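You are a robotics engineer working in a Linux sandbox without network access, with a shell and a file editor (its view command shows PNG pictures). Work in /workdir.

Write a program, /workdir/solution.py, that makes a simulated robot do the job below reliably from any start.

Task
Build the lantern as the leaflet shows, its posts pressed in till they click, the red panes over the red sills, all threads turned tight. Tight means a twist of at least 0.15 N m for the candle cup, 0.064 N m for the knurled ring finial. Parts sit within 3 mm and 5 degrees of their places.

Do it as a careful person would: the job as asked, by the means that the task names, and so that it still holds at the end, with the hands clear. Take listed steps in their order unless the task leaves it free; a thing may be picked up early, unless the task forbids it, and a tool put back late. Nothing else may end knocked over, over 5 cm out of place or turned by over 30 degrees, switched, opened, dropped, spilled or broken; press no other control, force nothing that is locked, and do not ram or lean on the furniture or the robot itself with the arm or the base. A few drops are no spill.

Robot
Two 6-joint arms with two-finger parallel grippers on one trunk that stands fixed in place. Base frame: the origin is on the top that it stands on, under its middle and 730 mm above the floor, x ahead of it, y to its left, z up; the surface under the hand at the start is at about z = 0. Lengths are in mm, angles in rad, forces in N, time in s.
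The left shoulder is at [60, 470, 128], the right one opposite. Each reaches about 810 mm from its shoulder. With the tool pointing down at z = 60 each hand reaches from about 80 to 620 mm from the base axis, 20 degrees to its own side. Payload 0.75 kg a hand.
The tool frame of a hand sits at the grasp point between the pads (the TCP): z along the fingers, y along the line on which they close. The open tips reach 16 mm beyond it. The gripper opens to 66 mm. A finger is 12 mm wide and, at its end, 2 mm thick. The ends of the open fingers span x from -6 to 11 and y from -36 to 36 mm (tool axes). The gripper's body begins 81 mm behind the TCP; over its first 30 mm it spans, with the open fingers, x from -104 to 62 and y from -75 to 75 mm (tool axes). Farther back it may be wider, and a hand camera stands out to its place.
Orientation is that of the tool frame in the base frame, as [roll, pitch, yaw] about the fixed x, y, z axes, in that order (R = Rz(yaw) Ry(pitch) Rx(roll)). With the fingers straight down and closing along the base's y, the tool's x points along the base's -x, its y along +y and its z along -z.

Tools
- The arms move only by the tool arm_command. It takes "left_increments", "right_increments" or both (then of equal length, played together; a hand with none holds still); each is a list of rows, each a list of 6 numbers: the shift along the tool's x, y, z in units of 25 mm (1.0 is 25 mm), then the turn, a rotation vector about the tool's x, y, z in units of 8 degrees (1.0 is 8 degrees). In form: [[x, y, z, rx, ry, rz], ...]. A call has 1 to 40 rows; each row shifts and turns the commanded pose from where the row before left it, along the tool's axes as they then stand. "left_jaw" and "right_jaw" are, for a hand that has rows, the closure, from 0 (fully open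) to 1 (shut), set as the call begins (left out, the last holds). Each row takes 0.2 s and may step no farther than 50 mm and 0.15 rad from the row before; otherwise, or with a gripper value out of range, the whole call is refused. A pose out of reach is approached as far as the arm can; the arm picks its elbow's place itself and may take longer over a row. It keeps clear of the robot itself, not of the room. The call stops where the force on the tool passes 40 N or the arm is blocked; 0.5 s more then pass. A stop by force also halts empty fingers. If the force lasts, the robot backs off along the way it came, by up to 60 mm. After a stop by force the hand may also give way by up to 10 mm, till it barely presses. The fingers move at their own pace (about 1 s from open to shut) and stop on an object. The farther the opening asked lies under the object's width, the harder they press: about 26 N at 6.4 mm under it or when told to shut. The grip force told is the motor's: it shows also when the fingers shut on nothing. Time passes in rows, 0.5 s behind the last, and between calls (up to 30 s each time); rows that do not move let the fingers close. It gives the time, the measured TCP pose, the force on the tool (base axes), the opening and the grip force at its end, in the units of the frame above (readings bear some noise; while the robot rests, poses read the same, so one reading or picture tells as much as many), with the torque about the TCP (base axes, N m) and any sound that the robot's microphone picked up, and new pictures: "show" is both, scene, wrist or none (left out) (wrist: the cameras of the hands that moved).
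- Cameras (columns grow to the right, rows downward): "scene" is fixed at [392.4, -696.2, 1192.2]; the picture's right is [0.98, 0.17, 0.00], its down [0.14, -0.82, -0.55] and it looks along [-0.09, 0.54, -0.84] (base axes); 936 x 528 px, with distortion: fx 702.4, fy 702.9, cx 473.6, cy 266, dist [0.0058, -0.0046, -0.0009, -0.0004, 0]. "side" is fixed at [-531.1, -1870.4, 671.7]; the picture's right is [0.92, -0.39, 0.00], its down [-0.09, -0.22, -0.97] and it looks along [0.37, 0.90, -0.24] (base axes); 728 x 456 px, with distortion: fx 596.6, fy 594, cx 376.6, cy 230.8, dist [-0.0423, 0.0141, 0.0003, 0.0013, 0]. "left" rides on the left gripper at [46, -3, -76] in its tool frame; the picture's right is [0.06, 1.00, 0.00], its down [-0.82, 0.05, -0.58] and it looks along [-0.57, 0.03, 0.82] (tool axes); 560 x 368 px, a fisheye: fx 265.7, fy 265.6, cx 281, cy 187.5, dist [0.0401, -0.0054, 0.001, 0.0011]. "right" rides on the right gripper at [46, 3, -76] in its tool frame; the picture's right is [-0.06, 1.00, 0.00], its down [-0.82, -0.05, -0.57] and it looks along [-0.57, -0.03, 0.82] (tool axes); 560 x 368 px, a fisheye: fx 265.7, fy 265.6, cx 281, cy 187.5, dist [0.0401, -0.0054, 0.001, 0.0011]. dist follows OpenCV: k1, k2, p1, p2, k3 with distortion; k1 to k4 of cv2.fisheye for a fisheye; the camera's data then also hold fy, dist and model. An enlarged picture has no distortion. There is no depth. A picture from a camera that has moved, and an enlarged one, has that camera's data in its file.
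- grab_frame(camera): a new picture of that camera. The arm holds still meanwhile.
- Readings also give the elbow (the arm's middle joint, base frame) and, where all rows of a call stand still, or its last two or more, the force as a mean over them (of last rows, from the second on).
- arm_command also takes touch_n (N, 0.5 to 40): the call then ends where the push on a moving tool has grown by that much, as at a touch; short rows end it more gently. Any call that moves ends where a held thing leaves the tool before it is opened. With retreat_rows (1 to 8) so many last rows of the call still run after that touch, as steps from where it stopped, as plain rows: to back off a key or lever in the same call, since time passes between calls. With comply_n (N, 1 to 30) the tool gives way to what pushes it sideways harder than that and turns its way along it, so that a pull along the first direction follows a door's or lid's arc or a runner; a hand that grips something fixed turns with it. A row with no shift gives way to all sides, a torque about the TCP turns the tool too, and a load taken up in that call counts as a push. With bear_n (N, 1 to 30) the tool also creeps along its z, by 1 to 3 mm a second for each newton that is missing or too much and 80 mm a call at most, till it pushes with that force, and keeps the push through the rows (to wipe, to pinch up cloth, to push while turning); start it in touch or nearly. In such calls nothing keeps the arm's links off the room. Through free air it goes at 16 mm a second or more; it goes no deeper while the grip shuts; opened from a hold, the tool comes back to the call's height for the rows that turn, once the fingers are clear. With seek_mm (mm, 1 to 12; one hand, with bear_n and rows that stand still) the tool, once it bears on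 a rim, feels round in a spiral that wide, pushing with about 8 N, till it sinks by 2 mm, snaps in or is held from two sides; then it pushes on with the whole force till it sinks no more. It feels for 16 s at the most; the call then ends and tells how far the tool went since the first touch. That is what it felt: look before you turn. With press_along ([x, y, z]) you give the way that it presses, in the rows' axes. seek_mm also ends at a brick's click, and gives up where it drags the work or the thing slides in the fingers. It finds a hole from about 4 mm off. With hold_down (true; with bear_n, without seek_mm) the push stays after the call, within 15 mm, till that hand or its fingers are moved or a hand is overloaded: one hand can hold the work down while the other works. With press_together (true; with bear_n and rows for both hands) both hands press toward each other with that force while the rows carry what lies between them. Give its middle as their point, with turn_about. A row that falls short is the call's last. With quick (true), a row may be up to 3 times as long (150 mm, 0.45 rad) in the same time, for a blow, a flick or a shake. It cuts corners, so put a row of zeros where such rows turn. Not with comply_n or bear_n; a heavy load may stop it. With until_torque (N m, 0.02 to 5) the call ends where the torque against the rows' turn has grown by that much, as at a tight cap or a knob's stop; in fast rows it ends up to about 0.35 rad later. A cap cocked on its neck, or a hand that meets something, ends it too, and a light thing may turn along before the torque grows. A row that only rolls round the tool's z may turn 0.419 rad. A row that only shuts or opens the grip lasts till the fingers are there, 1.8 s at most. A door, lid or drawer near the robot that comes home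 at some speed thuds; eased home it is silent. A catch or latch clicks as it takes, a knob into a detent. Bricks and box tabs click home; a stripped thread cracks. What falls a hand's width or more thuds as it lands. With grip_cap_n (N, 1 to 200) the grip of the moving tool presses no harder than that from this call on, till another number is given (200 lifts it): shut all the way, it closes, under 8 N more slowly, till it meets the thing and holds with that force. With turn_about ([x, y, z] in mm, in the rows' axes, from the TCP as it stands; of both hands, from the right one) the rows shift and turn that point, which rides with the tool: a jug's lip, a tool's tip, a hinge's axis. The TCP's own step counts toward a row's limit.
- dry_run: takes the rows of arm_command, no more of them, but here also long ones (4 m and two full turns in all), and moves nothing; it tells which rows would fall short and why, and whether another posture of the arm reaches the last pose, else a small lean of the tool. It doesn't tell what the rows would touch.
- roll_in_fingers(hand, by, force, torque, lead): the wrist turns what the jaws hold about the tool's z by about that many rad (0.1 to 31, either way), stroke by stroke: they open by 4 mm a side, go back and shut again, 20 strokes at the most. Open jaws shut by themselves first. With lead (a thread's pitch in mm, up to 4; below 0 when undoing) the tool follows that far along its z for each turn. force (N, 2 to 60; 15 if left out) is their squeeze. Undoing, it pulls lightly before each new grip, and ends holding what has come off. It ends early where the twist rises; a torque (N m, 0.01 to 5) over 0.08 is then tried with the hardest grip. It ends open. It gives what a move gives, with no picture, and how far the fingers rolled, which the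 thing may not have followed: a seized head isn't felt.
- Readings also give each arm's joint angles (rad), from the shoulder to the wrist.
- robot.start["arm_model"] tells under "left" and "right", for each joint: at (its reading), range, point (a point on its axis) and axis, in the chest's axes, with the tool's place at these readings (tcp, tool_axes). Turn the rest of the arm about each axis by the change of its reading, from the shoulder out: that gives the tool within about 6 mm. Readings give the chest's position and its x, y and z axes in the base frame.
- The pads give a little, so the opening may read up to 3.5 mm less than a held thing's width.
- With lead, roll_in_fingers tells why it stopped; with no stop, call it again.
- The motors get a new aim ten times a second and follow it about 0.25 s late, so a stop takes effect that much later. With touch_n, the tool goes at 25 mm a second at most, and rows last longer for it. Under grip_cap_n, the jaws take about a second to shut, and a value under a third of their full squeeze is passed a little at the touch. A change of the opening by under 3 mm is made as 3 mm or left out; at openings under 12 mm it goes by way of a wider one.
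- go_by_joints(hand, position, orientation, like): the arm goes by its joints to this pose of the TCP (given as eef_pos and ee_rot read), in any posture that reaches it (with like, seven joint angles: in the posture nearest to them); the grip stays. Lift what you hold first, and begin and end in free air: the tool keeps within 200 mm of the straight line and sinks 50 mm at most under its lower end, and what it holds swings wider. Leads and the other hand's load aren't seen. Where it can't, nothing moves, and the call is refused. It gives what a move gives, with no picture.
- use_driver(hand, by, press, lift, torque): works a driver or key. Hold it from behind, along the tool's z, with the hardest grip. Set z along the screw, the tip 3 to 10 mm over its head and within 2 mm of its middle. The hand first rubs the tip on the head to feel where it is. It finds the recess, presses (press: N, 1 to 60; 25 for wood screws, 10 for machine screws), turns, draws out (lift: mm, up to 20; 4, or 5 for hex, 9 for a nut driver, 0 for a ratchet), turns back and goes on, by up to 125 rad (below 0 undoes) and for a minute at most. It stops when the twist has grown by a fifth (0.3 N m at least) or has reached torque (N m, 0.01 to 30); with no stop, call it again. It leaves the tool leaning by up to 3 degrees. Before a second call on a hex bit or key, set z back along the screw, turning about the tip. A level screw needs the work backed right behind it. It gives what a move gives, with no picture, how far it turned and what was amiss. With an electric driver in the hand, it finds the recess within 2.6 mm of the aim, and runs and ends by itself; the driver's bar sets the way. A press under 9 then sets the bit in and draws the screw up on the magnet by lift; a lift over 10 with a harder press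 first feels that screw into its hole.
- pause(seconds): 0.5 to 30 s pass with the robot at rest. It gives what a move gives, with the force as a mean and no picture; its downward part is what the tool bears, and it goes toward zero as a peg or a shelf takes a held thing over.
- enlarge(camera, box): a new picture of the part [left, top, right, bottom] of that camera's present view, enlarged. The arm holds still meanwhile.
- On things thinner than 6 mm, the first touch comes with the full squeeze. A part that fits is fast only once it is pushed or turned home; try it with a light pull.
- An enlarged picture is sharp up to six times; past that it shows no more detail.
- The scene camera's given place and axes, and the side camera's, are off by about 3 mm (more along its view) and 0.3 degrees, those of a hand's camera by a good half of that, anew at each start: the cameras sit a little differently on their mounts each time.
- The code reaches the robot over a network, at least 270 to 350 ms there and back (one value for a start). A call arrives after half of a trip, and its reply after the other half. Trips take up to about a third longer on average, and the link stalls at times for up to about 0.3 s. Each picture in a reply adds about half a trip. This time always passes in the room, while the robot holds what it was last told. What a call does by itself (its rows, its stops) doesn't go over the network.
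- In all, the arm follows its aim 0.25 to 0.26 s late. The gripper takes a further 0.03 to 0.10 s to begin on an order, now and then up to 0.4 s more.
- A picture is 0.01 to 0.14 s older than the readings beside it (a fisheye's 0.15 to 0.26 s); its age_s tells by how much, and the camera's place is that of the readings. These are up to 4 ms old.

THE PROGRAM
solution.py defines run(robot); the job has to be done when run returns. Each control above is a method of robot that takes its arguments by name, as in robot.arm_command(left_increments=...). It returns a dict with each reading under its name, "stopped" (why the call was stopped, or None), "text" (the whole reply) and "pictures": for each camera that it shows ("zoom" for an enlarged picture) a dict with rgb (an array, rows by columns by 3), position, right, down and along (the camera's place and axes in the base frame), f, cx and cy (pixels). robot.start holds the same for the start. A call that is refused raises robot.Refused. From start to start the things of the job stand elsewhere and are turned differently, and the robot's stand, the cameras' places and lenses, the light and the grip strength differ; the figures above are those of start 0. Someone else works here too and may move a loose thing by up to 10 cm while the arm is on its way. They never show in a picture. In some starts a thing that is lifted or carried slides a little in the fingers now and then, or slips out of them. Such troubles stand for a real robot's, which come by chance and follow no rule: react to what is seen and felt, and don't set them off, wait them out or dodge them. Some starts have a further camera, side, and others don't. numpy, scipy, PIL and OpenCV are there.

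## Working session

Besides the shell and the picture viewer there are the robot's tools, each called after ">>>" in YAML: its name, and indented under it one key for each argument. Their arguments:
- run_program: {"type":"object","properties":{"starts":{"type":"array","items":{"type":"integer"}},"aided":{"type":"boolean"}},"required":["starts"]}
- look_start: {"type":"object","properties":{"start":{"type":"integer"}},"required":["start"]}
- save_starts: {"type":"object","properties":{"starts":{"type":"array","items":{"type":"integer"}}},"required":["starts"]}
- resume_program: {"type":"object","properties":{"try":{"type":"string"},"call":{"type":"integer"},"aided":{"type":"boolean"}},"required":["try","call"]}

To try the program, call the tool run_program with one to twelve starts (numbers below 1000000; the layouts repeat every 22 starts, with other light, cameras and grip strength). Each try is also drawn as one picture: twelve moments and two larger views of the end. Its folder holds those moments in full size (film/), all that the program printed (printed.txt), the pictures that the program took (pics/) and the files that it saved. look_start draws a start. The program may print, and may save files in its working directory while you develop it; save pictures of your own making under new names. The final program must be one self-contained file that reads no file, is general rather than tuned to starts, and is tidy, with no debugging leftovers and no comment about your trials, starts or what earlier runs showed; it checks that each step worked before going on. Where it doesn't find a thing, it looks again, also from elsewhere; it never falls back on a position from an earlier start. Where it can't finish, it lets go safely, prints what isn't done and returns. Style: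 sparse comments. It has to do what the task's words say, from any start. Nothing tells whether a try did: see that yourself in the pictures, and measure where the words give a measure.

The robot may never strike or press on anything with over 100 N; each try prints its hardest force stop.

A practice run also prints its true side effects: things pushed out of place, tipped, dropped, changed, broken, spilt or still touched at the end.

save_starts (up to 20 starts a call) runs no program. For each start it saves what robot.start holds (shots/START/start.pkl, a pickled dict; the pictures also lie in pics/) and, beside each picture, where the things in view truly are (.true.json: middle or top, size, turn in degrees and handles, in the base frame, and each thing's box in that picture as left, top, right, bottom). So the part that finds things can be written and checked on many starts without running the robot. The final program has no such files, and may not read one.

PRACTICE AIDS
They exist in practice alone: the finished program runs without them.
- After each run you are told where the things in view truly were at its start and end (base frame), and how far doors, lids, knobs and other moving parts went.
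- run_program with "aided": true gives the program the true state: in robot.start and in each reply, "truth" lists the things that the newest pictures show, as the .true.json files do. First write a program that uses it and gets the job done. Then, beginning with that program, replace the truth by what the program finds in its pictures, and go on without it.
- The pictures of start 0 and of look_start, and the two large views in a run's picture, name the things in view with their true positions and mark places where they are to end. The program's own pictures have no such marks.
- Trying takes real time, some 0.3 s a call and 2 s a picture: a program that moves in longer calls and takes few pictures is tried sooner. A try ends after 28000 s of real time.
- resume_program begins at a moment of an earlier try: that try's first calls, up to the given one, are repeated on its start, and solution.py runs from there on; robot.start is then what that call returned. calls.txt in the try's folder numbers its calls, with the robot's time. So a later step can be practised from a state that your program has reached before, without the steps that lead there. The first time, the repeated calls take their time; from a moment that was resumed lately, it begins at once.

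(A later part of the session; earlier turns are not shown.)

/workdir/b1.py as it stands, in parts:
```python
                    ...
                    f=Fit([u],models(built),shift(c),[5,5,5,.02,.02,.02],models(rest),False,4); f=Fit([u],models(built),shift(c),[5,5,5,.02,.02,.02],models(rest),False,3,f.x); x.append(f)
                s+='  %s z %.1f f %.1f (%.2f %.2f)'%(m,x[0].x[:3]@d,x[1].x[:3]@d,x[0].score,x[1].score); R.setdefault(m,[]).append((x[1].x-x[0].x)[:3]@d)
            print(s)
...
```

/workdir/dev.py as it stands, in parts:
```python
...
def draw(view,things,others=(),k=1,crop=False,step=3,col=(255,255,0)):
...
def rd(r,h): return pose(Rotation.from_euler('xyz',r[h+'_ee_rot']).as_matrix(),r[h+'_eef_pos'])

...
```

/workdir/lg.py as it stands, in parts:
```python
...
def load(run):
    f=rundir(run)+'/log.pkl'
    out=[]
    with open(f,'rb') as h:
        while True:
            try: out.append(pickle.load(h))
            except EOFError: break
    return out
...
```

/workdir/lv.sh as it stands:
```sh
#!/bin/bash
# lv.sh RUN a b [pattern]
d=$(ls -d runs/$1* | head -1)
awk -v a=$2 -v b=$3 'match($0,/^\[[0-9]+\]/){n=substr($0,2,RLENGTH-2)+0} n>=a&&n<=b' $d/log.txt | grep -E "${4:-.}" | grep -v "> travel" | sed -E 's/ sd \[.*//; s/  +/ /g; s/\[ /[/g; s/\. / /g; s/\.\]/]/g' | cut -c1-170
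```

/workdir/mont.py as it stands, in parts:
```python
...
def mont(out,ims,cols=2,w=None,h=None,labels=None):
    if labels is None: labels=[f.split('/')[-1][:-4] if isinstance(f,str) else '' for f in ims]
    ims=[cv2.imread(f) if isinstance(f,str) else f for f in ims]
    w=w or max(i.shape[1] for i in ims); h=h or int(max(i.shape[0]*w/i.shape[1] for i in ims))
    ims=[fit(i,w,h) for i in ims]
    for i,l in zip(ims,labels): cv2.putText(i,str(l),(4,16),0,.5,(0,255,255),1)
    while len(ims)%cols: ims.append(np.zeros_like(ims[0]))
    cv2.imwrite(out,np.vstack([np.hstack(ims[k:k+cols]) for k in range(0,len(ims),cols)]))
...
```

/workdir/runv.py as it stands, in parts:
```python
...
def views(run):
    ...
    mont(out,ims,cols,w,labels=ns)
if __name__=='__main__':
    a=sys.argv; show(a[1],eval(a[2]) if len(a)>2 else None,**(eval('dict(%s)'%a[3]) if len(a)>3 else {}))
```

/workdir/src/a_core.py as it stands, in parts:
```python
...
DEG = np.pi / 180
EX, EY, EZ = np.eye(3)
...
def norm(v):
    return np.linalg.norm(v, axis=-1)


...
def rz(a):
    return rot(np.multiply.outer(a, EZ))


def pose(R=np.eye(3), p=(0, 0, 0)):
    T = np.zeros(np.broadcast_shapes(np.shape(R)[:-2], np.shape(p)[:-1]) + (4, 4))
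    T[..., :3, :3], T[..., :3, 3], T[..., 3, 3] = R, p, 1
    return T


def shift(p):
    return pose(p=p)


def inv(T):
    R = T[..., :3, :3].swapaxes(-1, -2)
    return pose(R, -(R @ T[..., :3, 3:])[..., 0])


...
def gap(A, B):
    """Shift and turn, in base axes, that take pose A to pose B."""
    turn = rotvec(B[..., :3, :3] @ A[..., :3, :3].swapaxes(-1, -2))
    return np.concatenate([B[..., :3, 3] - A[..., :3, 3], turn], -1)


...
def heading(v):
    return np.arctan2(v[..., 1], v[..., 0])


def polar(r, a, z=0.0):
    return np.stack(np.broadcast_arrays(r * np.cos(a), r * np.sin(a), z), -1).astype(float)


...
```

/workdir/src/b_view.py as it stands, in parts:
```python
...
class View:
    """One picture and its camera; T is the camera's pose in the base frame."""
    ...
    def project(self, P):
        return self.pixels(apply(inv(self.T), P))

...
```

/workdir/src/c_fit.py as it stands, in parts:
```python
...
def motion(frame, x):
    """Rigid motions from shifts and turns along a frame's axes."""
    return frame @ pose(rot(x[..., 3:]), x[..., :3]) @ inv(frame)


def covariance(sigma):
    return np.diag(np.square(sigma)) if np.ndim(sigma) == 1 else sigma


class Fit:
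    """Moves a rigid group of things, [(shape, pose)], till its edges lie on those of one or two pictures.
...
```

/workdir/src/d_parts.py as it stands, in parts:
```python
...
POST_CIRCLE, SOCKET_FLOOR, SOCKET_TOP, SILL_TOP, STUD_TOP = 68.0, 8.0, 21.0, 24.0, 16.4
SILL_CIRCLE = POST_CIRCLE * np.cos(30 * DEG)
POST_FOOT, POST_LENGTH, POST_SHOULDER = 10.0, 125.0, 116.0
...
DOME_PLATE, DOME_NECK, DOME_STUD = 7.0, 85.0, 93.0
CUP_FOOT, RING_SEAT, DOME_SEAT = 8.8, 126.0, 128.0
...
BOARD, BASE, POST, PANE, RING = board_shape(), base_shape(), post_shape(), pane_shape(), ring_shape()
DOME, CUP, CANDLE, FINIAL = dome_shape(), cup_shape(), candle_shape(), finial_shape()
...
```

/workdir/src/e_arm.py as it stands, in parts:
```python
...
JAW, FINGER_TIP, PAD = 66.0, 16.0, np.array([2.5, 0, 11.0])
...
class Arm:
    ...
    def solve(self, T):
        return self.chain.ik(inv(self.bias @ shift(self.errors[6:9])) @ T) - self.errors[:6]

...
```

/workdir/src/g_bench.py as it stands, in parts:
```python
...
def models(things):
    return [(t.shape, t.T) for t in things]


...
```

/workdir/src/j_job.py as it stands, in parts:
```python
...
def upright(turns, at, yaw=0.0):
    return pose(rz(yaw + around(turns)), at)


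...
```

View /workdir/v/a.png

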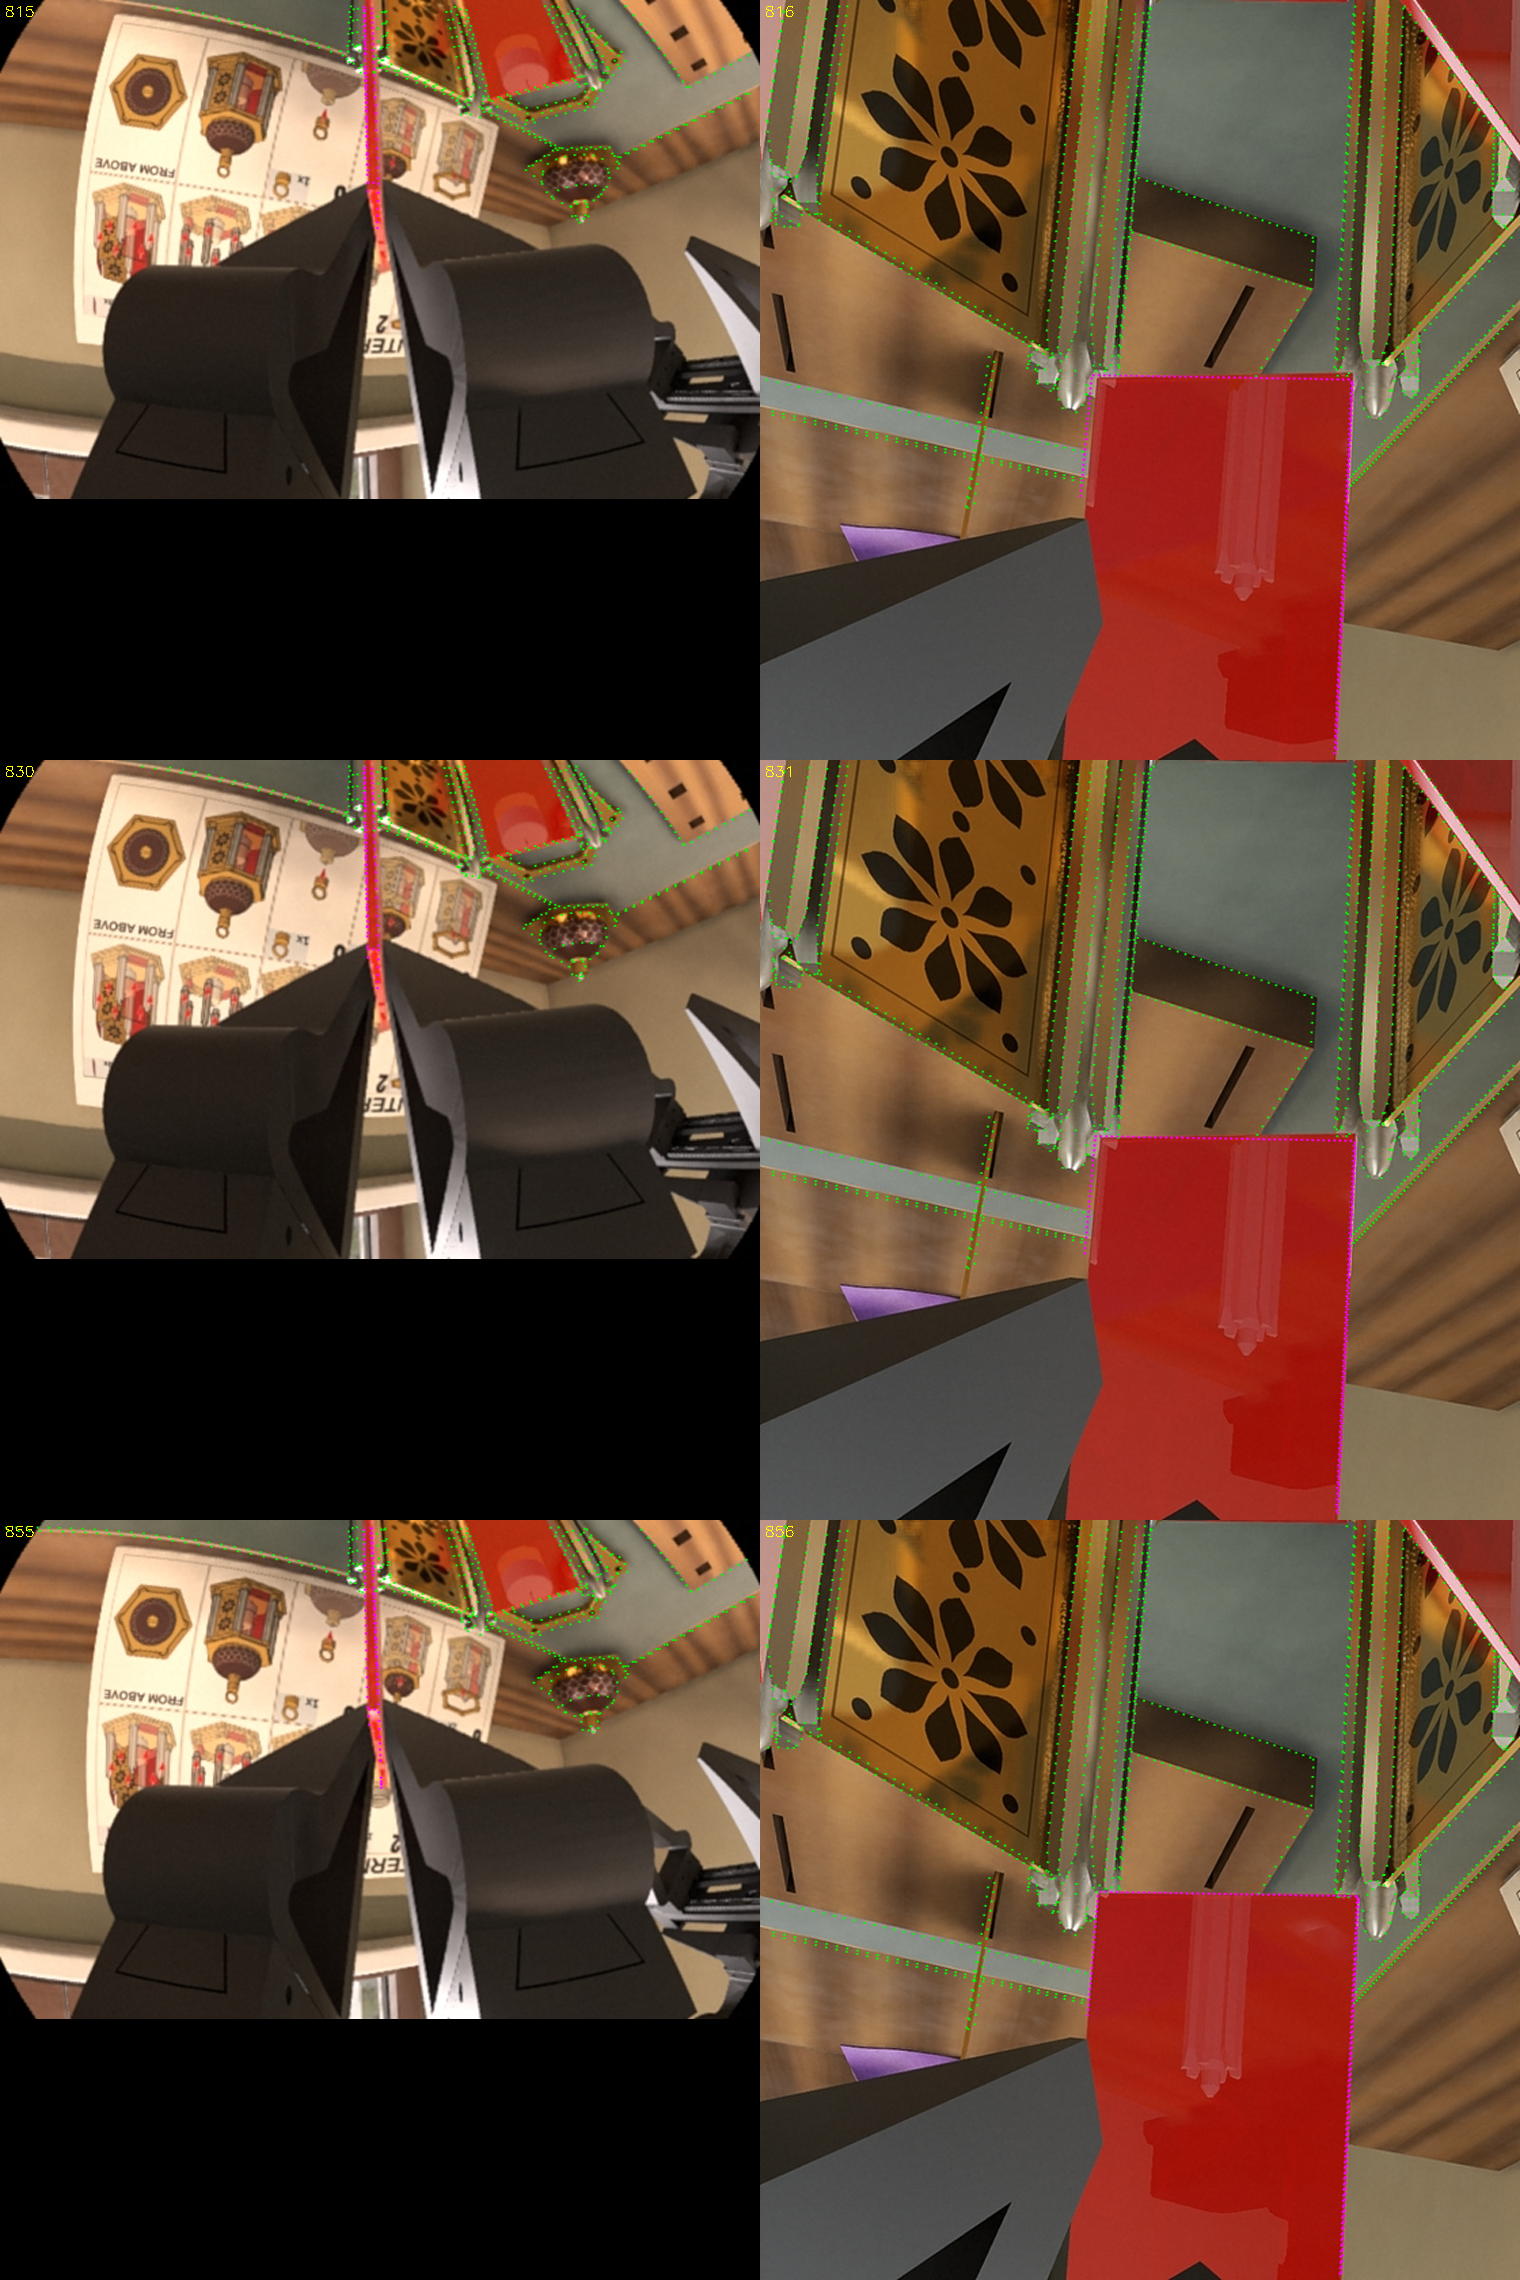

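```bash
cd /workdir && export OMP_NUM_THREADS=1 OPENBLAS_NUM_THREADS=1 && python - <<'EOF'
from runv import *
V=views('017_start30'); ims=[]
for n in (815,830,855,876):
    v=V[n]; k=8
    fs=[(s,U) for s,U,_ in V[n+1].fits][-1:]; known=[(t.shape,t.T) for t in v.things if t.placed]
    uv=v.project(fs[0][1][:3,3]); lo=np.maximum((uv-[30,35]).astype(int),0); hi=lo+[60,70]
    a=cv2.resize(np.ascontiguousarray(v.rgb[...,::-1]),None,fx=k,fy=k,interpolation=cv2.INTER_CUBIC)
    b=draw(v,known+fs,[],k,step=1)
    ims+= [x[lo[1]*k:hi[1]*k,lo[0]*k:hi[0]*k] for x in (a,b)]
    print(V[n+1].size)
mont('v/a.png',ims,4,400)
EOF
```

```text
[560 560]
[560 560]
[560 560]
[560 560]
```

View /workdir/v/a.png

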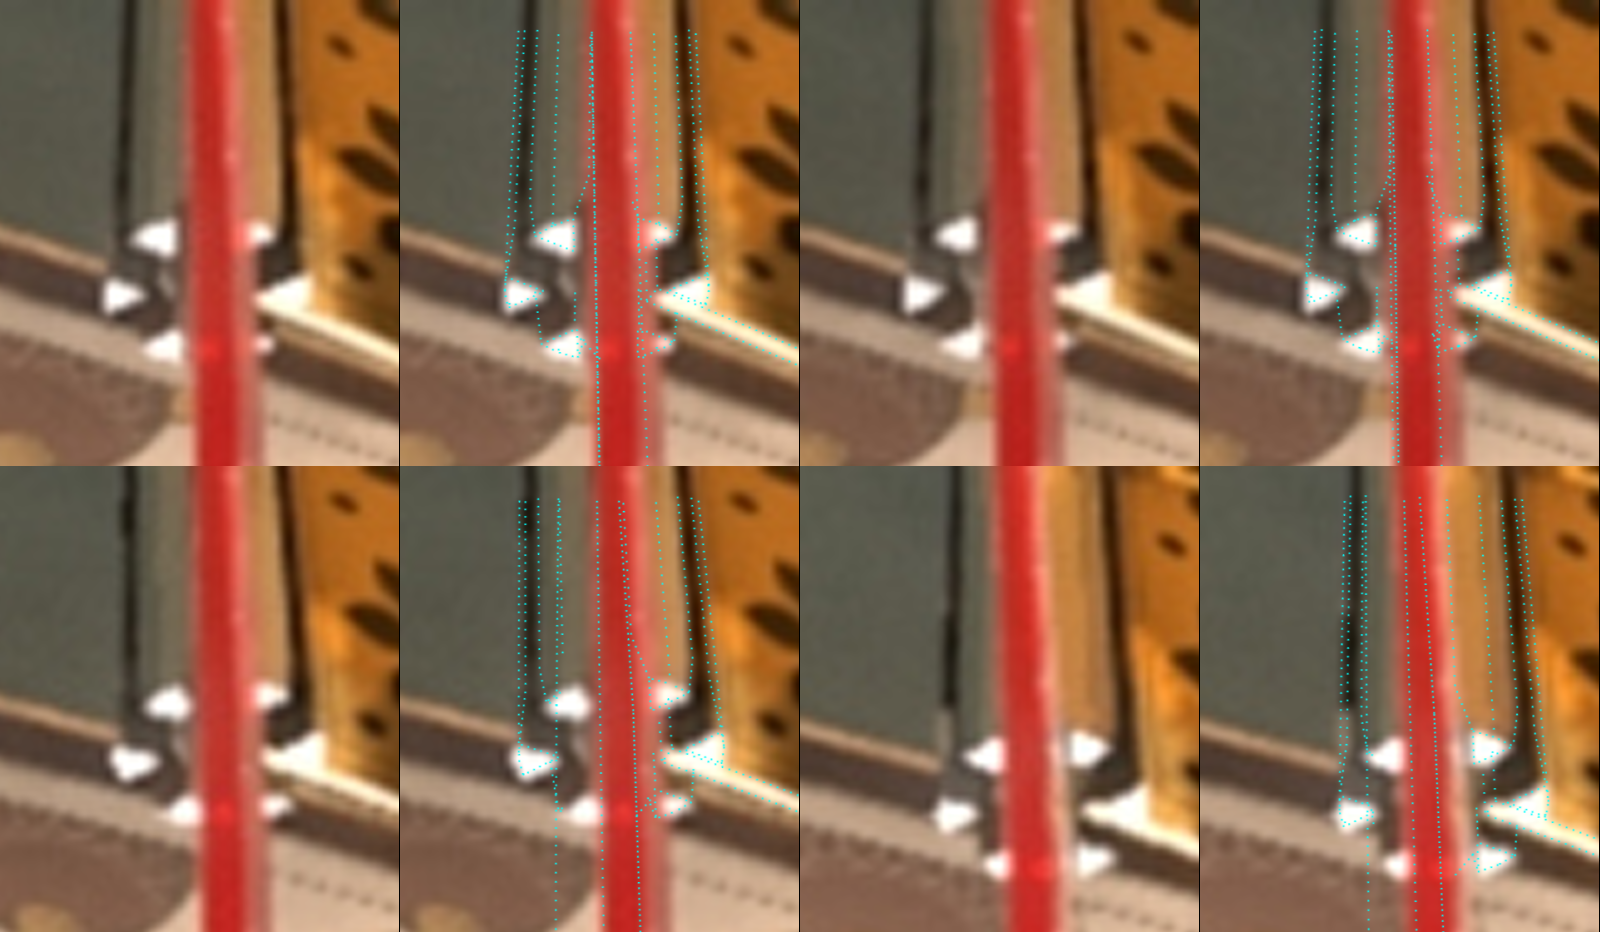

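```bash
cd /workdir && export OMP_NUM_THREADS=1 OPENBLAS_NUM_THREADS=1 && cat > b4.py <<'EOF'
"""offline: joint two-view fit of held parts"""
from runv import *
from scipy.linalg import block_diag
def carry(cov,A,B):
    T=inv(B)@A; R=T[:3,:3]; J=np.block([[R,np.cross(T[:3,3],R.T).T],[0*R,R]]); return J@cov@J.T
def mount_of(run,cam):
    s=load(run)[0]; return inv(rd(s['r'],cam))@View(pic(s,cam)).T
def relocate(v,M):
    built=[t for t in v.things if t.placed]; rest=[t for t in v.things if not t.placed]
    fr=shift((v.T@inv(M))[:3,3]); f=Fit([v],models(built),fr,np.repeat([2.2,.01],3),models(rest)); v.T=inv(f.M)@v.T; v.fit=f; return f
def seat_of(shape,T,B):
    L=inv(B)@T
    if shape is PANE:
        a=(np.round((heading(L[:3,3])/DEG-30)/60)*60+30)*DEG; S=upright(2,polar(SILL_CIRCLE,a,SILL_TOP),a); F=rz(a)
    elif shape is POST:
        a=np.round(heading(L[:3,3])/DEG/60)*60*DEG; S=upright(6,polar(POST_CIRCLE,a,POST_FOOT)); F=np.eye(3)
    else: S=upright(6 if shape in (RING,DOME) else 360,EZ*{id(CUP):CUP_FOOT,id(CANDLE):CUP_FOOT+14,id(RING):RING_SEAT,id(DOME):DOME_SEAT,id(FINIAL):DOME_SEAT+DOME_NECK}[id(shape)]); F=np.eye(3)
    e=gap(S,L); e=e[norm(e[:,3:]).argmin()]; return np.r_[e[:3]@F,e[3:]@F/DEG]
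def f1(e): return ' '.join('%5.1f'%x for x in e)
if __name__=='__main__':
  run=sys.argv[1]; a,b=map(int,sys.argv[2:4]); V=views(run); Ms={c:mount_of(run,c) for c in ('left','right')}
  for n,w in V.items():
    v=V.get(n-1)
    if not(a<=n<=b and w.zoom and w.fits and v and v.fits and v.cam!=w.cam): continue
    shape,T0,_=w.fits[-1]; B=w.things[1].T; rel=inv(v.T)@T0
    g=[relocate(x,Ms[x.cam]) for x in (v,w)]; T=v.T@rel; frame=v.T@inv(Ms[v.cam])@shift(PAD)
    others=[(t.shape,t.T) for t in w.things if t.placed]
    C=[2*carry(f.cov,f.frame,frame) for f in g]
    f=Fit([v,w],[(shape,T)],frame,block_diag(covariance([2,1.5,2,.015,.04,.015]),C[0]+C[1]),others)
    Tj=motion(frame,f.x[:6]+C[0]@np.linalg.solve(C[0]+C[1],f.x[6:]))@T
    s=Fit([w],[(shape,T0)],shift(T0[:3,3]),[3,3,3,.03,.03,.03],others)
    print(n,'%.2f %.2f'%(g[0].score,g[1].score),'old',f1(seat_of(shape,T0,B)[[0,1,2,5]]),'| joint %.2f'%f.score,f1(seat_of(shape,Tj,B)),'| zoom %.2f'%s.score,f1(seat_of(shape,s.T,B)[[0,1,2,5]]))
EOF
python b4.py 017_start30 464 931
```

```text
479 0.73 0.85 old  -3.4  10.6 124.7   1.3 | joint 0.85  -3.8  10.6 124.8   1.3   0.1   1.2 | zoom 0.98  -5.1  10.5 125.5   0.1
485 0.73 0.84 old  -0.5  -0.5 115.7  -0.1 | joint 0.90  -0.7  -0.6 115.6  -0.5   0.3  -0.3 | zoom 0.97  -1.3  -0.5 115.9  -1.3
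494 0.74 0.84 old   3.7  -1.4 114.7  -0.0 | joint 0.89   1.6  -1.5 115.7  -0.8  -0.4  -0.3 | zoom 0.98   1.2  -1.5 115.9  -1.0
497 0.72 0.84 old  -1.2  -0.2 117.1   0.4 | joint 0.88  -1.6  -0.2 117.1  -0.5   1.3   0.3 | zoom 0.98  -2.1  -0.2 117.4  -0.5
500 0.74 0.83 old  -0.4   0.5 115.8   0.2 | joint 0.85  -0.6   0.5 115.7  -0.5   0.2   0.1 | zoom 0.96  -1.2   0.5 116.0  -1.1
503 0.74 0.83 old  -1.4  -1.6 101.6   0.2 | joint 0.88  -1.7  -1.7 101.6   0.6  -0.3   0.3 | zoom 0.98  -1.7  -1.6 101.7  -1.3
506 0.74 0.84 old  -1.9  -3.0 101.6   0.2 | joint 0.87  -2.2  -3.0 101.2   0.3  -0.3   0.5 | zoom 0.98  -2.3  -2.9 101.7  -1.3
508 0.74 0.84 old  -2.1  -3.0 101.1   0.6 | joint 0.87  -2.2  -3.1 101.3   0.3  -0.2   0.5 | zoom 0.95  -2.8  -3.0 101.6   0.6
512 0.74 0.84 old   0.2   0.4 105.0  -0.4 | joint 0.82  -0.2   0.4 104.7  -0.7   0.2  -0.2 | zoom 0.95  -0.6   0.5 105.2  -2.1
515 0.72 0.84 old  -0.6  -0.7 101.3  -0.4 | joint 0.83  -0.8  -0.8 101.2  -0.5   0.0  -0.5 | zoom 0.94  -1.1  -0.7 101.4  -1.9
518 0.73 0.84 old  -0.8  -1.2 101.2  -0.7 | joint 0.86  -1.0  -1.2 101.2  -0.6   0.0  -0.7 | zoom 0.96  -1.6  -1.1 101.6  -1.9
520 0.73 0.84 old  -0.8  -1.2 101.3  -0.5 | joint 0.86  -1.0  -1.2 101.3  -0.6   0.1  -0.6 | zoom 0.96  -1.5  -1.2 101.5  -1.9
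530 0.73 0.84 old  -0.8   0.7 104.9  -0.0 | joint 0.82  -1.2   0.7 104.6  -0.2   0.1   0.0 | zoom 0.94  -1.5   0.8 105.0  -1.9
533 0.74 0.83 old  -0.1   0.6 104.6   0.1 | joint 0.81  -0.4   0.5 104.5  -0.1   0.2   0.1 | zoom 0.94  -0.7   0.6 104.9  -1.8
536 0.72 0.84 old   0.7   0.2  95.9   0.2 | joint 0.87   0.4   0.1  96.1   0.8  -0.4  -0.1 | zoom 0.97   0.8   0.1  95.8  -1.1
539 0.75 0.86 old   0.1   0.6  49.7   0.5 | joint 0.87   0.7   0.6  49.1  -0.2  -0.4  -0.3 | zoom 0.93   1.3   0.3  48.7  -0.9
561 0.70 0.82 old   2.4 -19.0 113.6  -2.2 | joint 0.82   2.4 -19.0 113.6  -1.5  -0.1  -2.3 | zoom 0.93   3.1 -18.9 114.0  -3.0
570 0.75 0.85 old  -0.7  -0.0 114.9  -0.7 | joint 0.82  -0.3   0.1 115.1   0.5   0.4  -0.7 | zoom 0.90   0.9   0.2 115.8  -1.2
573 0.73 0.84 old   0.1   0.5 101.1  -0.7 | joint 0.82   0.3   0.5 101.2  -0.5   1.6  -0.8 | zoom 0.91   1.1   0.6 101.8  -1.4
576 0.74 0.84 old   1.2   1.0 101.7  -2.0 | joint 0.81   1.4   1.0 101.8  -0.3   1.3  -1.8 | zoom 0.87   1.4   1.0 101.8  -1.8
578 0.75 0.84 old   0.2   0.9 101.0  -0.9 | joint 0.80   0.5   0.9 101.2  -0.3   1.4  -0.7 | zoom 0.89   1.2   1.0 101.6  -1.7
586 0.73 0.84 old   0.6   0.2 105.1   0.5 | joint 0.78   1.0   0.2 105.3   0.6  -1.6   0.5 | zoom 0.91   2.5   0.3 106.5  -1.8
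591 0.73 0.84 old  -0.4  -0.7 105.3  -2.1 | joint 0.81   0.2  -0.5 105.7   0.4   0.3  -2.1 | zoom 0.90   0.8  -0.4 106.1  -2.3
594 0.74 0.84 old  -0.2   0.1 105.8   0.5 | joint 0.86  -0.1   0.1 105.9   0.5  -0.9   0.4 | zoom 0.93   1.1   0.2 106.6  -0.6
597 0.75 0.84 old  -0.2   0.4  95.0  -0.0 | joint 0.87  -0.7   0.3  94.7  -0.3   0.6   0.3 | zoom 0.90   0.0   0.4  95.1  -0.2
600 0.76 0.84 old   0.0  -0.8  50.2   0.3 | joint 0.81   0.0  -0.5  50.1   0.2  -0.7   0.1 | zoom 0.90  -0.5  -0.7  49.7  -0.2
622 0.69 0.83 old   4.0  -7.3 121.2   1.4 | joint 0.81   5.5  -5.1 122.6  -0.9  -0.1   0.5 | zoom 0.81   4.5  -7.0 121.5   0.8
628 0.69 0.83 old   0.5   1.6 115.1   0.6 | joint 0.83   0.6   1.7 115.0  -0.1   0.3   0.7 | zoom 0.84  -0.1   0.7 114.3   0.9
631 0.67 0.82 old   0.0   1.0 115.1   0.2 | joint 0.85   0.1   1.1 115.0   0.3   0.3   0.4 | zoom 0.85   0.6   1.9 115.6   0.1
636 0.69 0.82 old  -0.6  -2.5 113.8  -0.7 | joint 0.85   1.0   0.2 115.4   1.3  -0.2  -1.4 | zoom 0.83  -0.8  -2.8 113.4  -0.9
645 0.69 0.82 old   0.8   2.1 114.2   0.4 | joint 0.84   0.8   2.0 114.0   0.1   0.6   0.6 | zoom 0.85   0.9   2.2 114.1   0.6
648 0.70 0.83 old   1.9   2.6 101.0   0.3 | joint 0.82   1.9   2.6 100.9  -0.3  -0.9   0.5 | zoom 0.83   2.4   3.5 101.5   0.1
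651 0.71 0.83 old   1.7   2.7 100.8   0.3 | joint 0.80   1.7   2.7 100.8  -0.4  -0.9   0.5 | zoom 0.78   2.0   3.2 101.1   0.2
653 0.71 0.84 old   1.6   2.6 100.8   0.3 | joint 0.80   1.7   2.6 100.8  -0.5  -0.9   0.5 | zoom 0.78   1.9   3.0 100.9   0.3
662 0.67 0.83 old   0.5   0.2 104.5   0.1 | joint 0.79   1.8   1.4 105.9   1.4   0.2  -1.4 | zoom 0.78   0.5  -1.0 104.3  -1.0
665 0.70 0.84 old  -0.0   0.8  97.3   0.2 | joint 0.79   0.2   1.3  97.5  -0.1  -0.2   0.3 | zoom 0.77  -0.1   0.8  96.9   0.3
668 0.74 0.84 old  -0.5   0.8  51.3   0.6 | joint 0.86  -0.3   0.3  51.5   0.2   0.1   0.7 | zoom 0.87   0.6   2.4  53.1   0.3
671 0.81 0.85 old   0.9  -2.1   6.6  -0.0 | joint 0.81   0.7  -2.0   5.9  -0.6  -0.1  -0.3 | zoom 0.86   1.0  -1.9   6.7   0.0
691 0.00 0.87 old  10.0  -7.3 133.8  -2.8 | joint 0.80   9.7  -6.9 133.9   0.6  -2.4  -2.7 | zoom 0.90  11.1  -9.3 132.9  -3.2
697 0.00 0.85 old  -0.4  -1.7 108.6   0.3 | joint 0.77  -1.3  -0.1 109.7  -0.5  -0.6   0.6 | zoom 0.87   0.4  -3.1 107.4   0.2
707 0.00 0.87 old   0.2  -0.0 114.7  -0.6 | joint 0.74   0.4  -0.4 114.3  -0.8  -0.1  -0.7 | zoom 0.87   0.9  -1.2 113.7  -0.8
710 0.58 0.85 old  -3.9  10.3  85.3  -0.6 | joint 0.65  -4.3   8.2  87.4   1.4   3.0   0.5 | zoom 0.66  -3.7   7.1  86.6  -0.0
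713 0.00 0.88 old   1.1  -0.6 104.2  -0.7 | joint 0.76   0.5   0.5 105.0  -1.1   0.5  -0.5 | zoom 0.85   1.5  -1.3 103.6  -0.9
715 0.00 0.86 old  -2.4   7.4  99.8  -0.6 | joint 0.81   0.2   1.1 105.4  -0.9   0.6  -0.5 | zoom 0.78  -0.9   2.9  99.4  -0.6
724 0.00 0.87 old   3.8  -9.3 113.6  -0.6 | joint 0.80   4.4 -10.5 112.7  -3.2  -1.3  -0.8 | zoom 0.86   4.4 -10.4 112.8  -0.8
728 0.00 0.87 old  -1.1   1.7 108.8  -0.4 | joint 0.74  -1.0   1.1 109.3   0.4  -0.1  -0.2 | zoom 0.83  -0.8   0.8 109.0  -0.2
732 0.00 0.86 old  -3.1   2.5 106.2  -1.4 | joint 0.70   1.6  -4.6 105.1   5.4   3.0  -0.8 | zoom 0.81  -1.0   0.1 104.1  -0.2
739 0.64 0.87 old -15.3  24.6 107.9  -1.5 | joint 0.56 -13.8  21.5 107.4  10.5   5.9  -2.0 | zoom 0.62 -14.1  22.1 105.8  -2.0
742 0.70 0.88 old -14.2  24.6  96.4  -2.1 | joint 0.58 -13.9  23.2  96.6  10.0   7.0  -3.7 | zoom 0.68 -13.0  21.4  94.7  -4.2
745 0.69 0.86 old -12.5  25.1 104.6  -1.9 | joint 0.59 -10.8  21.7 104.5  10.1   5.9  -2.4 | zoom 0.68 -10.5  21.1 103.1  -2.6
747 0.67 0.87 old  -6.4  19.7 108.9   3.1 | joint 0.56  -5.9  19.2 108.4   2.9   0.6   3.4 | zoom 0.61  -5.6  18.0 106.8   2.8
751 0.69 0.86 old   3.0  -4.3 112.5   0.2 | joint 0.61   4.9  -8.8 115.1  -5.7  -3.9   0.0 | zoom 0.69   3.8  -6.4 113.4   0.3
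756 0.73 0.86 old  -0.4  -0.5 108.0   0.8 | joint 0.76   1.8  -4.8 105.2  -5.2  -3.2  -0.0 | zoom 0.72  -0.2  -0.9 107.7   0.7
765 0.70 0.86 old   0.9  -2.1 104.4  -0.6 | joint 0.80   2.1  -4.2 102.7  -1.1  -0.9  -1.0 | zoom 0.86   1.9  -3.7 103.0  -0.9
771 0.65 0.87 old  -0.5   0.1 109.4  -0.1 | joint 0.80   0.5  -2.1 107.9  -0.6  -0.9  -0.5 | zoom 0.88   0.4  -1.7 108.0  -0.4
774 0.68 0.87 old  -0.6  -0.3  98.3  -0.1 | joint 0.75   0.7  -2.9  96.3  -1.2   0.2  -0.5 | zoom 0.78   0.2  -1.9  97.0  -0.2
777 0.68 0.87 old  -0.7  -0.1  98.0  -0.1 | joint 0.76   0.6  -2.8  96.0  -1.2   0.3  -0.5 | zoom 0.81   0.2  -1.9  96.6  -0.3
780 0.74 0.89 old  -1.0   2.0  49.1   0.2 | joint 0.71   0.4   0.6  49.6  -0.7  -0.2  -0.0 | zoom 0.82   0.8   0.9  49.1  -0.1
796 0.67 0.87 old   3.1  -6.9 129.0  -0.3 | joint 0.88   3.5  -6.5 128.7  -1.4   0.2   0.4 | zoom 0.96   3.3  -6.3 128.8   0.8
805 0.65 0.87 old   0.4   0.2 113.6  -1.2 | joint 0.80   0.7   0.3 113.5   1.1   0.2  -1.4 | zoom 0.97   2.4   0.2 112.8   1.7
813 0.67 0.86 old   0.4  -1.0 116.8  -0.3 | joint 0.80   0.5  -0.9 116.6   0.7  -0.4   0.3 | zoom 0.95   2.5  -1.0 115.7   2.3
816 0.64 0.86 old  -0.1  -0.4 101.9  -0.2 | joint 0.90   0.6  -0.2 101.0  -0.4  -0.7   2.8 | zoom 0.95   1.6  -0.4 100.4   2.7
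819 0.64 0.86 old   0.0  -0.1 101.7   0.0 | joint 0.84   1.5   0.1 100.5  -0.1  -0.6   1.2 | zoom 0.95   1.7  -0.1 100.2   2.8
821 0.64 0.86 old  -0.0  -0.0 101.5   0.0 | joint 0.83   3.1  -0.3  99.8  -0.3  -0.8   0.8 | zoom 0.96   1.8  -0.1 100.2   2.7
828 0.64 0.87 old  -0.0  -0.5 104.2   0.2 | joint 0.83   3.0  -0.7 102.9   0.0   0.1   0.9 | zoom 0.96   1.8  -0.5 103.5   2.8
831 0.63 0.86 old   0.4   0.1 101.8   0.3 | joint 0.89   0.6   0.5 100.9  -0.0  -0.3   3.0 | zoom 0.96   2.0   0.1 100.1   2.8
834 0.65 0.86 old   0.3   0.5 101.4   0.5 | joint 0.90   0.5   0.7 100.9  -0.1  -0.1   3.0 | zoom 0.96   1.7   0.5 100.2   2.9
836 0.64 0.86 old   0.4   0.5 101.5   0.6 | joint 0.85   3.0   0.2  99.6   0.0   0.1   0.9 | zoom 0.96   1.8   0.5 100.2   2.9
839 0.63 0.86 old  -0.8  -0.2 106.6   3.6 | joint 0.90  -0.4  -0.3 106.3  -0.2   0.0   3.2 | zoom 0.95   0.2  -0.5 106.0   3.3
848 0.66 0.86 old   1.6  -2.1  98.8  -0.6 | joint 0.91   1.4  -2.0  98.9  -0.6   0.3  -0.4 | zoom 0.99   1.5  -2.1  98.8  -0.1
853 0.65 0.87 old  -0.6   0.1 106.1   0.3 | joint 0.91  -0.8   0.2 106.2   0.2   0.8   0.4 | zoom 0.99  -0.7   0.2 106.1   0.8
856 0.65 0.87 old  -0.2   0.7 100.8   0.4 | joint 0.90  -0.4   0.8 100.9  -0.1   0.7   0.4 | zoom 0.98  -0.1   0.7 100.8   0.8
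859 0.63 0.86 old  -0.4   2.3 100.7   0.5 | joint 0.93  -0.7   2.4 100.8   0.2   0.7   0.5 | zoom 0.98  -0.5   2.4 100.7   0.8
861 0.63 0.85 old  -0.4   2.4 100.7   0.5 | joint 0.92  -0.7   2.4 100.8   0.3   0.7   0.5 | zoom 0.98  -0.5   2.4 100.7   0.9
869 0.65 0.87 old   0.7   0.4 105.4  -0.1 | joint 0.88  -0.9   0.8 106.2   0.4   0.9   1.0 | zoom 0.99   0.6   0.5 105.4   0.3
874 0.61 0.87 old   1.2  -0.5 104.4   0.3 | joint 0.92   0.9  -0.4 104.5   0.3   0.6   0.9 | zoom 0.99   1.2  -0.4 104.4   0.8
877 0.66 0.86 old   1.6   0.1  94.6   0.1 | joint 0.95   1.0   0.3  94.9  -0.4  -0.8   0.7 | zoom 0.99   1.7   0.1  94.5   0.4
880 0.68 0.87 old   0.9   0.1  48.1  -0.3 | joint 0.91   1.0   0.6  48.0   0.1  -1.1  -0.0 | zoom 0.98   1.7   0.4  47.4   0.1
899 0.68 0.88 old  -3.3   1.4 126.7  -1.6 | joint 0.82  -5.2   2.7 125.5  -0.6   0.5  -2.3 | zoom 0.86  -4.1   1.9 126.2  -1.8
909 0.70 0.88 old   1.2  -1.1 119.7  -1.1 | joint 0.74   0.2   0.2 118.9  -0.1  -0.5  -0.5 | zoom 0.82  -0.3   0.6 118.5  -0.7
913 0.66 0.87 old  -0.7   1.4 114.6   0.4 | joint 0.73  -0.6   1.4 114.7  -0.9  -0.6   0.4 | zoom 0.81  -1.2   1.9 114.2   0.2
920 0.65 0.87 old  -0.8   0.4 115.7  -0.0 | joint 0.78  -2.3   1.5 114.6  -0.8  -0.2  -0.7 | zoom 0.80  -1.4   0.8 115.2  -0.3
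923 0.68 0.86 old   0.3  -0.9  95.1  -0.3 | joint 0.77  -1.9   1.2  93.1   0.4   0.7  -0.8 | zoom 0.78  -0.5   0.2  94.3  -0.1
926 0.70 0.86 old  -1.1  -6.4  47.6  -0.4 | joint 0.77  -1.3  -5.9  47.1  -0.4  -0.8   0.7 | zoom 0.83  -0.9  -6.3  47.5   1.0
```

```bash
cd /workdir && export OMP_NUM_THREADS=1 OPENBLAS_NUM_THREADS=1 && cat > b5.py <<'EOF'
"""offline: true poses of the seated posts"""
from runv import *
run=sys.argv[1]; a,b=map(int,sys.argv[2:4]); V=views(run); use=[]; last=None
for n,v in V.items():
    sig=(v.cam,tuple(np.round(v.T[:3,3]/25)))
    if a<=n<=b and v.zoom and sig!=last: use.append(v); last=sig
print(len(use))
X=np.zeros((6,6))
for v in use:
    B=v.things[1].T; v.T=inv(B)@v.T
    for t in v.things: t.T=inv(B)@t.T
def index(t): return int(np.round(heading(t.T[:3,3])/DEG/60))%6
def top(k): return pose(rz(k*60*DEG),polar(POST_CIRCLE,k*60*DEG,126))
def post(k): return motion(top(k),X[k])@shift(polar(POST_CIRCLE,k*60*DEG,POST_FOOT))
for it in range(5):
    H=np.tile(np.diag(np.repeat([2,.03],3)**-2.),(6,1,1)); g=np.zeros((6,6)); sc=[]
    for v in use:
        built=[t for t in v.things if t.placed]; rest=[t for t in v.things if not t.placed]
        for t in built:
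            if t.shape is POST: t.T=post(index(t))
        f=Fit([v],models(built),shift([0,0,80]),np.repeat([2,.01],3),models(rest),search=it==0); v.T=inv(f.M)@v.T; sc.append(f.score)
        for t in built:
            if t.shape is POST:
                k=index(t); f=Fit([v],[(POST,t.T)],top(k),[1,1,1,.01,.01,.03],models(u for u in v.things if u is not t),search=False,effort=1)
                if f.count>30 and f.score>.6: H[k]+=f.info; g[k]+=f.info@(X[k]+f.x)
    X=np.linalg.solve(H,g[...,None])[...,0]; print('score',np.mean(sc))
print(np.c_[X[:,:3],X[:,3:]/DEG,np.sqrt(np.array([np.diag(np.linalg.inv(h))[:2] for h in H]))])
EOF
python b5.py 017_start30 460 931 & python b5.py 017_start31 446 1200; wait
```

```text
7
score 0.8470673
score 0.85163885
score 0.851793
score 0.8533284
score 0.85310185
[[-0.14 -0.06  0.18  0.07 -0.21 -0.09  0.03  0.03]
 [-0.19  0.06  0.19 -0.11 -0.18 -0.63  0.04  0.02]
 [-0.03  0.19  0.24 -0.13 -0.   -0.22  0.02  0.07]
 [ 0.1   0.08  0.27 -0.08  0.08  0.02  0.1   0.07]
 [-0.02 -0.05  0.08  0.09  0.1   0.11  0.08  0.04]
 [-0.03 -0.13  0.18  0.26 -0.02  1.08  0.03  0.05]]
9
score 0.82672364
score 0.8287141
score 0.8291031
score 0.82995486
score 0.8297651
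[[-0.04  0.04  0.18  0.1   0.01  0.79  0.03  0.04]
 [ 0.03  0.13  0.09  0.06 -0.14  0.02  0.04  0.04]
 [ 0.07  0.01 -0.05 -0.04  0.02  0.47  0.05  0.04]
 [ 0.05 -0.05 -0.02  0.02  0.02 -0.11  0.03  0.03]
 [ 0.05 -0.04  0.16  0.07  0.05 -0.29  0.02  0.03]
 [-0.02 -0.02  0.1   0.05  0.02 -0.05  0.05  0.03]]
```

```bash
cd /workdir && ./lv.sh 017_start31 639 735 'STEP|SEEN|line_up|settle|lower|=take|!!|trouble|let_go|sight_in' | cut -c1-120 | head -70; ./lv.sh 017_start31 223 240
```

```text
[639] STEP 12 brass pane
[646] settle True calls 0 left [-0.4 0.4 1.1 0.1 0.1 0.1]
[649] =take brass pane right lean 40 w 1.4 hold [1.6 0.5 -0.3 0.7 0.1 0.7]
[651] > line_up right 
[653] SEEN brass pane [11 23 113.6 -1.8 -0.2 -0.9] depth 111.0 F [-5 -8 -4]
[661] settle False calls 8 left [-1 0.1 6.1 0.4 -0.6 -0.2]
[663] SEEN brass pane [-4 -29.9 114.6 -11.6 0.3 0.1] depth 111.0 F [2 2 -0]
[667] settle True calls 4 left [-0.3 -0.2 4.8 0.7 -0.5 0.3]
[669] SEEN brass pane [-0 -4.3 114.8 -0.3 -1 0.4] depth 111.0 F [3 3 -2]
[673] settle True calls 4 left [-0.2 0.1 3.1 0.4 0 -0.4]
[675] SEEN brass pane [-0.2 0.2 115.9 2.3 -0.1 -0.4] depth 111.0 F [-0 -1 -0]
[676] settle True calls 1 left [0.3 -0.5 3.8 0.3 -0.2 0.1]
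[678] SEEN brass pane [0.4 5.8 116.8 3.8 -1.1 1.4] depth 111.0 F [-4 -5 -3]
[681] SEEN brass pane [0.2 -2.3 96.4 -0.5 0.5 1.8] depth 111.0 F [-3 -3 1]
[681] > lower right 
[684] SEEN brass pane [1.7 -20.4 89.2 -5.7 2.3 -2.3] depth 111.0 F [4 -6 25]
[687] SEEN brass pane [-2.9 9 89.9 6.3 0.1 -2.4] depth 111.0 F [-2 -4 25]
[690] SEEN brass pane [-2.5 6.6 90.9 5.8 -1.1 -2.3] depth 111.0 F [-5 -6 19]
[693] SEEN brass pane [-0.2 -1.7 88.3 3 -1.2 -0 ] depth 111.0 F [-6 -6 19]
[696] SEEN brass pane [-2.3 8.8 87.5 4.9 -1.6 -2.7] depth 111.0 F [-3 -5 22]
[696] > let_go right
[699] > sight_in brass pane 
[701] =sight_in brass pane False [-0.2 0 -3 -0 -0.1 1 ]
[701] > sight_in brass pane 
[702] =sight_in brass pane False [-0.2 0 -3 -0 -0.1 1 ]
[702] ! trouble in verify the brass pane does not sit in its place
[702] ! trouble in mount the brass pane does not sit in its place
[711] settle True calls 0 left [-0.7 -0.4 0.3 -0.1 -0.3 -0.5]
[712] ! trouble in take the fingers missed the brass pane
[712] ! trouble in mount the fingers missed the brass pane
[717] > sight_in brass pane 
[719] =sight_in brass pane False False
[726] ! trouble in lay_out no way to grip the brass pane
[726] ! trouble in mount no way to grip the brass pane
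[729] ! trouble in lay_out no way to grip the brass pane
[729] ! trouble in mount no way to grip the brass pane
[730] ! trouble in lay_out no way to grip the brass pane
[730] ! trouble in mount no way to grip the brass pane
[731] ! trouble in lay_out no way to grip the brass pane
[731] ! trouble in mount no way to grip the brass pane
[223] CHECKPOINT candle cup cpu 109 real 1933 rss 459
[223] STEP 2 post
[223] > mount 
[223] > take post left 
[223] > approach post left 
[225] look left score 0.76 corr [0.2 0.5 0.1 -0.2 -0.1 0 ]
[225] fit POST score 0.78/0.74 n 221 x [0.3 -0.3 -0.5 0 0.2 0.2]
[227] look left score 0.76 corr [-0.2 -0.1 0.3 -0 -0.1 0.1]
[227] fit POST score 0.85/0.80 n 263 x [0.1 -0.1 0.1 -0 -0.1 -0.1]
[228] settle True calls 0 left [0.8 -0.7 1.1 0.1 -0.1 -0.4]
[229] =grip left (0,) 17.7
[231] look left score 0.73 corr [0.1 0.2 -0.1 0.1 0.1 -0.1]
[231] fit POST score 0.83/0.73 n 270 x [-0.1 -0.1 -0.6 -0.7 -1.3 0.1]
[231] =take post left lean 20 w 17.7 hold [0.3 1.7 0.1 -1.1 -0.9 -0.3]
[231] > insert left 
[231] > bring left 
[232] > vantage right 
[233] > line_up left 
[234] look left score 0.35 corr [0 0 0 0 0 0]
[234] fit POST score 0.81/0.67 n 267 x [0 -0.1 -0.6 0.3 -1.2 0.6]
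[235] look right zoom score 0.28 corr [0 0 0 0 0 0]
[235] fit POST score 0.87/0.61 n 398 x [-0.3 1.1 -3 0 1.6 -0.7]
[235] ! trouble in line_up the place for the post is not where it was
[235] ! trouble in insert the place for the post is not where it was
[235] ! trouble in mount the place for the post is not where it was
[235] > free left
[236] =grip left (0,) 17.7
[236] > free right
[236] > track right
[237] look right score 0.60 corr [-1 0.2 -1.9 -0.2 -0.2 0.1]
[237] fit BASE score 0.35/0.23 n 219 x [0.6 -1 0 0 0 0.3]
[237] > vantage right 
[239] look right score 0.64 corr [0.9 -0.2 0.9 -0.1 0 -0.1]
[239] fit BASE score 0.34/0.24 n 275 x [-4.9 -1 -0 0 -0 -1.7]
[239] > vantage right 
[240] look right score 0.64 corr [0.5 0.2 0.4 -0 0.1 -0 ]
[240] fit BASE score 0.61/0.47 n 282 x [13.4 2.5 0 -0 0 -22.8]
[240] =track [49.1 -10.6 0 0 0 -67.4]
[240] > mount 
[240] > insert left 
[240] > bring left 
```

```bash
cd /workdir && export OMP_NUM_THREADS=1 OPENBLAS_NUM_THREADS=1 && python runv.py 017_start31 '[677,678,680,681,683,684]' 'cols=3,w=520' && ./lv.sh 017_start31 649 684 'look|fit'
```

```text
[649] look right score 0.63 corr [0.1 -0.9 -0.2 0.1 -0.1 0 ]
[649] fit PANE score 0.52/0.13 n 71 x [0.5 0.6 -0.5 0.8 0 1 ]
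[652] look right score 0.51 corr [-0.2 1.3 0.6 0.2 -0.1 0.1]
[652] fit PANE score 0.44/0.21 n 68 x [0.2 0.3 -0.2 -0.2 0.8 -0.6]
[652] fit PANE score 0.86/0.05 n 72 x [-15 -1.9 10.1 1.1 -8.5 0.4]
[653] look left zoom score 0.86 corr [-2.2 1.2 0.3 0.1 -0.1 0.2]
[653] fit PANE score 0.68/0.04 n 224 x [-0 -0.6 13 -0.3 9.7 0 ]
[662] look right score 0.55 corr [-0 0 0.5 0 -0.1 -0.1]
[662] fit PANE score 0.86/0.00 n 67 x [-0.6 -0.1 0.5 0 -0.7 0.6]
[663] look left zoom score 0.86 corr [-0.1 -0.1 -0.2 0 -0 -0 ]
[663] fit PANE score 0.43/0.00 n 166 x [6.5 1.1 -6.3 -0.6 12.8 -0.6]
[668] look right score 0.58 corr [-0.2 -0.5 -0.4 -0.1 0 0 ]
[668] fit PANE score 0.80/0.00 n 62 x [-0.8 -0.8 1 0.4 -1.1 0.7]
[669] look left zoom score 0.86 corr [-0 -0 -0.1 0 0 0 ]
[669] fit PANE score 0.48/0.03 n 181 x [2.1 1 -2.4 -0.2 2 -1.2]
[674] look right score 0.58 corr [-0.4 -0.5 -0 -0 -0 0.1]
[674] fit PANE score 0.75/0.27 n 64 x [-0.8 -1 0.5 0.2 -0.6 1.1]
[675] look left zoom score 0.86 corr [-0 0 -0 0 0 -0]
[675] fit PANE score 0.48/0.01 n 180 x [1.3 0.6 -3.4 -0.1 -1.3 -1.1]
[677] look right score 0.59 corr [-0 0.4 0.2 0.1 0 0 ]
[677] fit PANE score 0.62/0.22 n 39 x [-0.6 0.1 0.5 -0 -0.3 0.1]
[678] look left zoom score 0.85 corr [-0 0 -0 -0 0 0]
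[678] fit PANE score 0.65/0.03 n 187 x [0.4 1 -1.4 -0.5 -3.2 -1.4]
[680] look right score 0.54 corr [-0.7 -0.3 0.5 0 0.2 -0.2]
[680] fit PANE score 0.50/0.24 n 62 x [-0.7 -0.6 0.1 0.1 -0.3 0.3]
[681] look left zoom score 0.85 corr [-0.1 -0.1 -0.1 0 -0 0 ]
[681] fit PANE score 0.66/0.30 n 210 x [2.3 0 -3.7 -0.4 3.3 -0.6]
[683] look right score 0.59 corr [-0 -0 -0.2 -0 0.2 -0.1]
[683] fit PANE score 0.39/0.15 n 64 x [0 1.5 0.1 -1 -0.2 1.4]
[683] fit PANE score 0.40/0.14 n 63 x [0.5 0.2 -1.1 -0.7 -0 3.2]
[684] look left zoom score 0.81 corr [-0.2 -0.6 0.3 0.1 0 0.1]
[684] fit PANE score 0.68/0.06 n 192 x [6.4 -0.2 -6.6 -0.5 10.6 -0.4]
```

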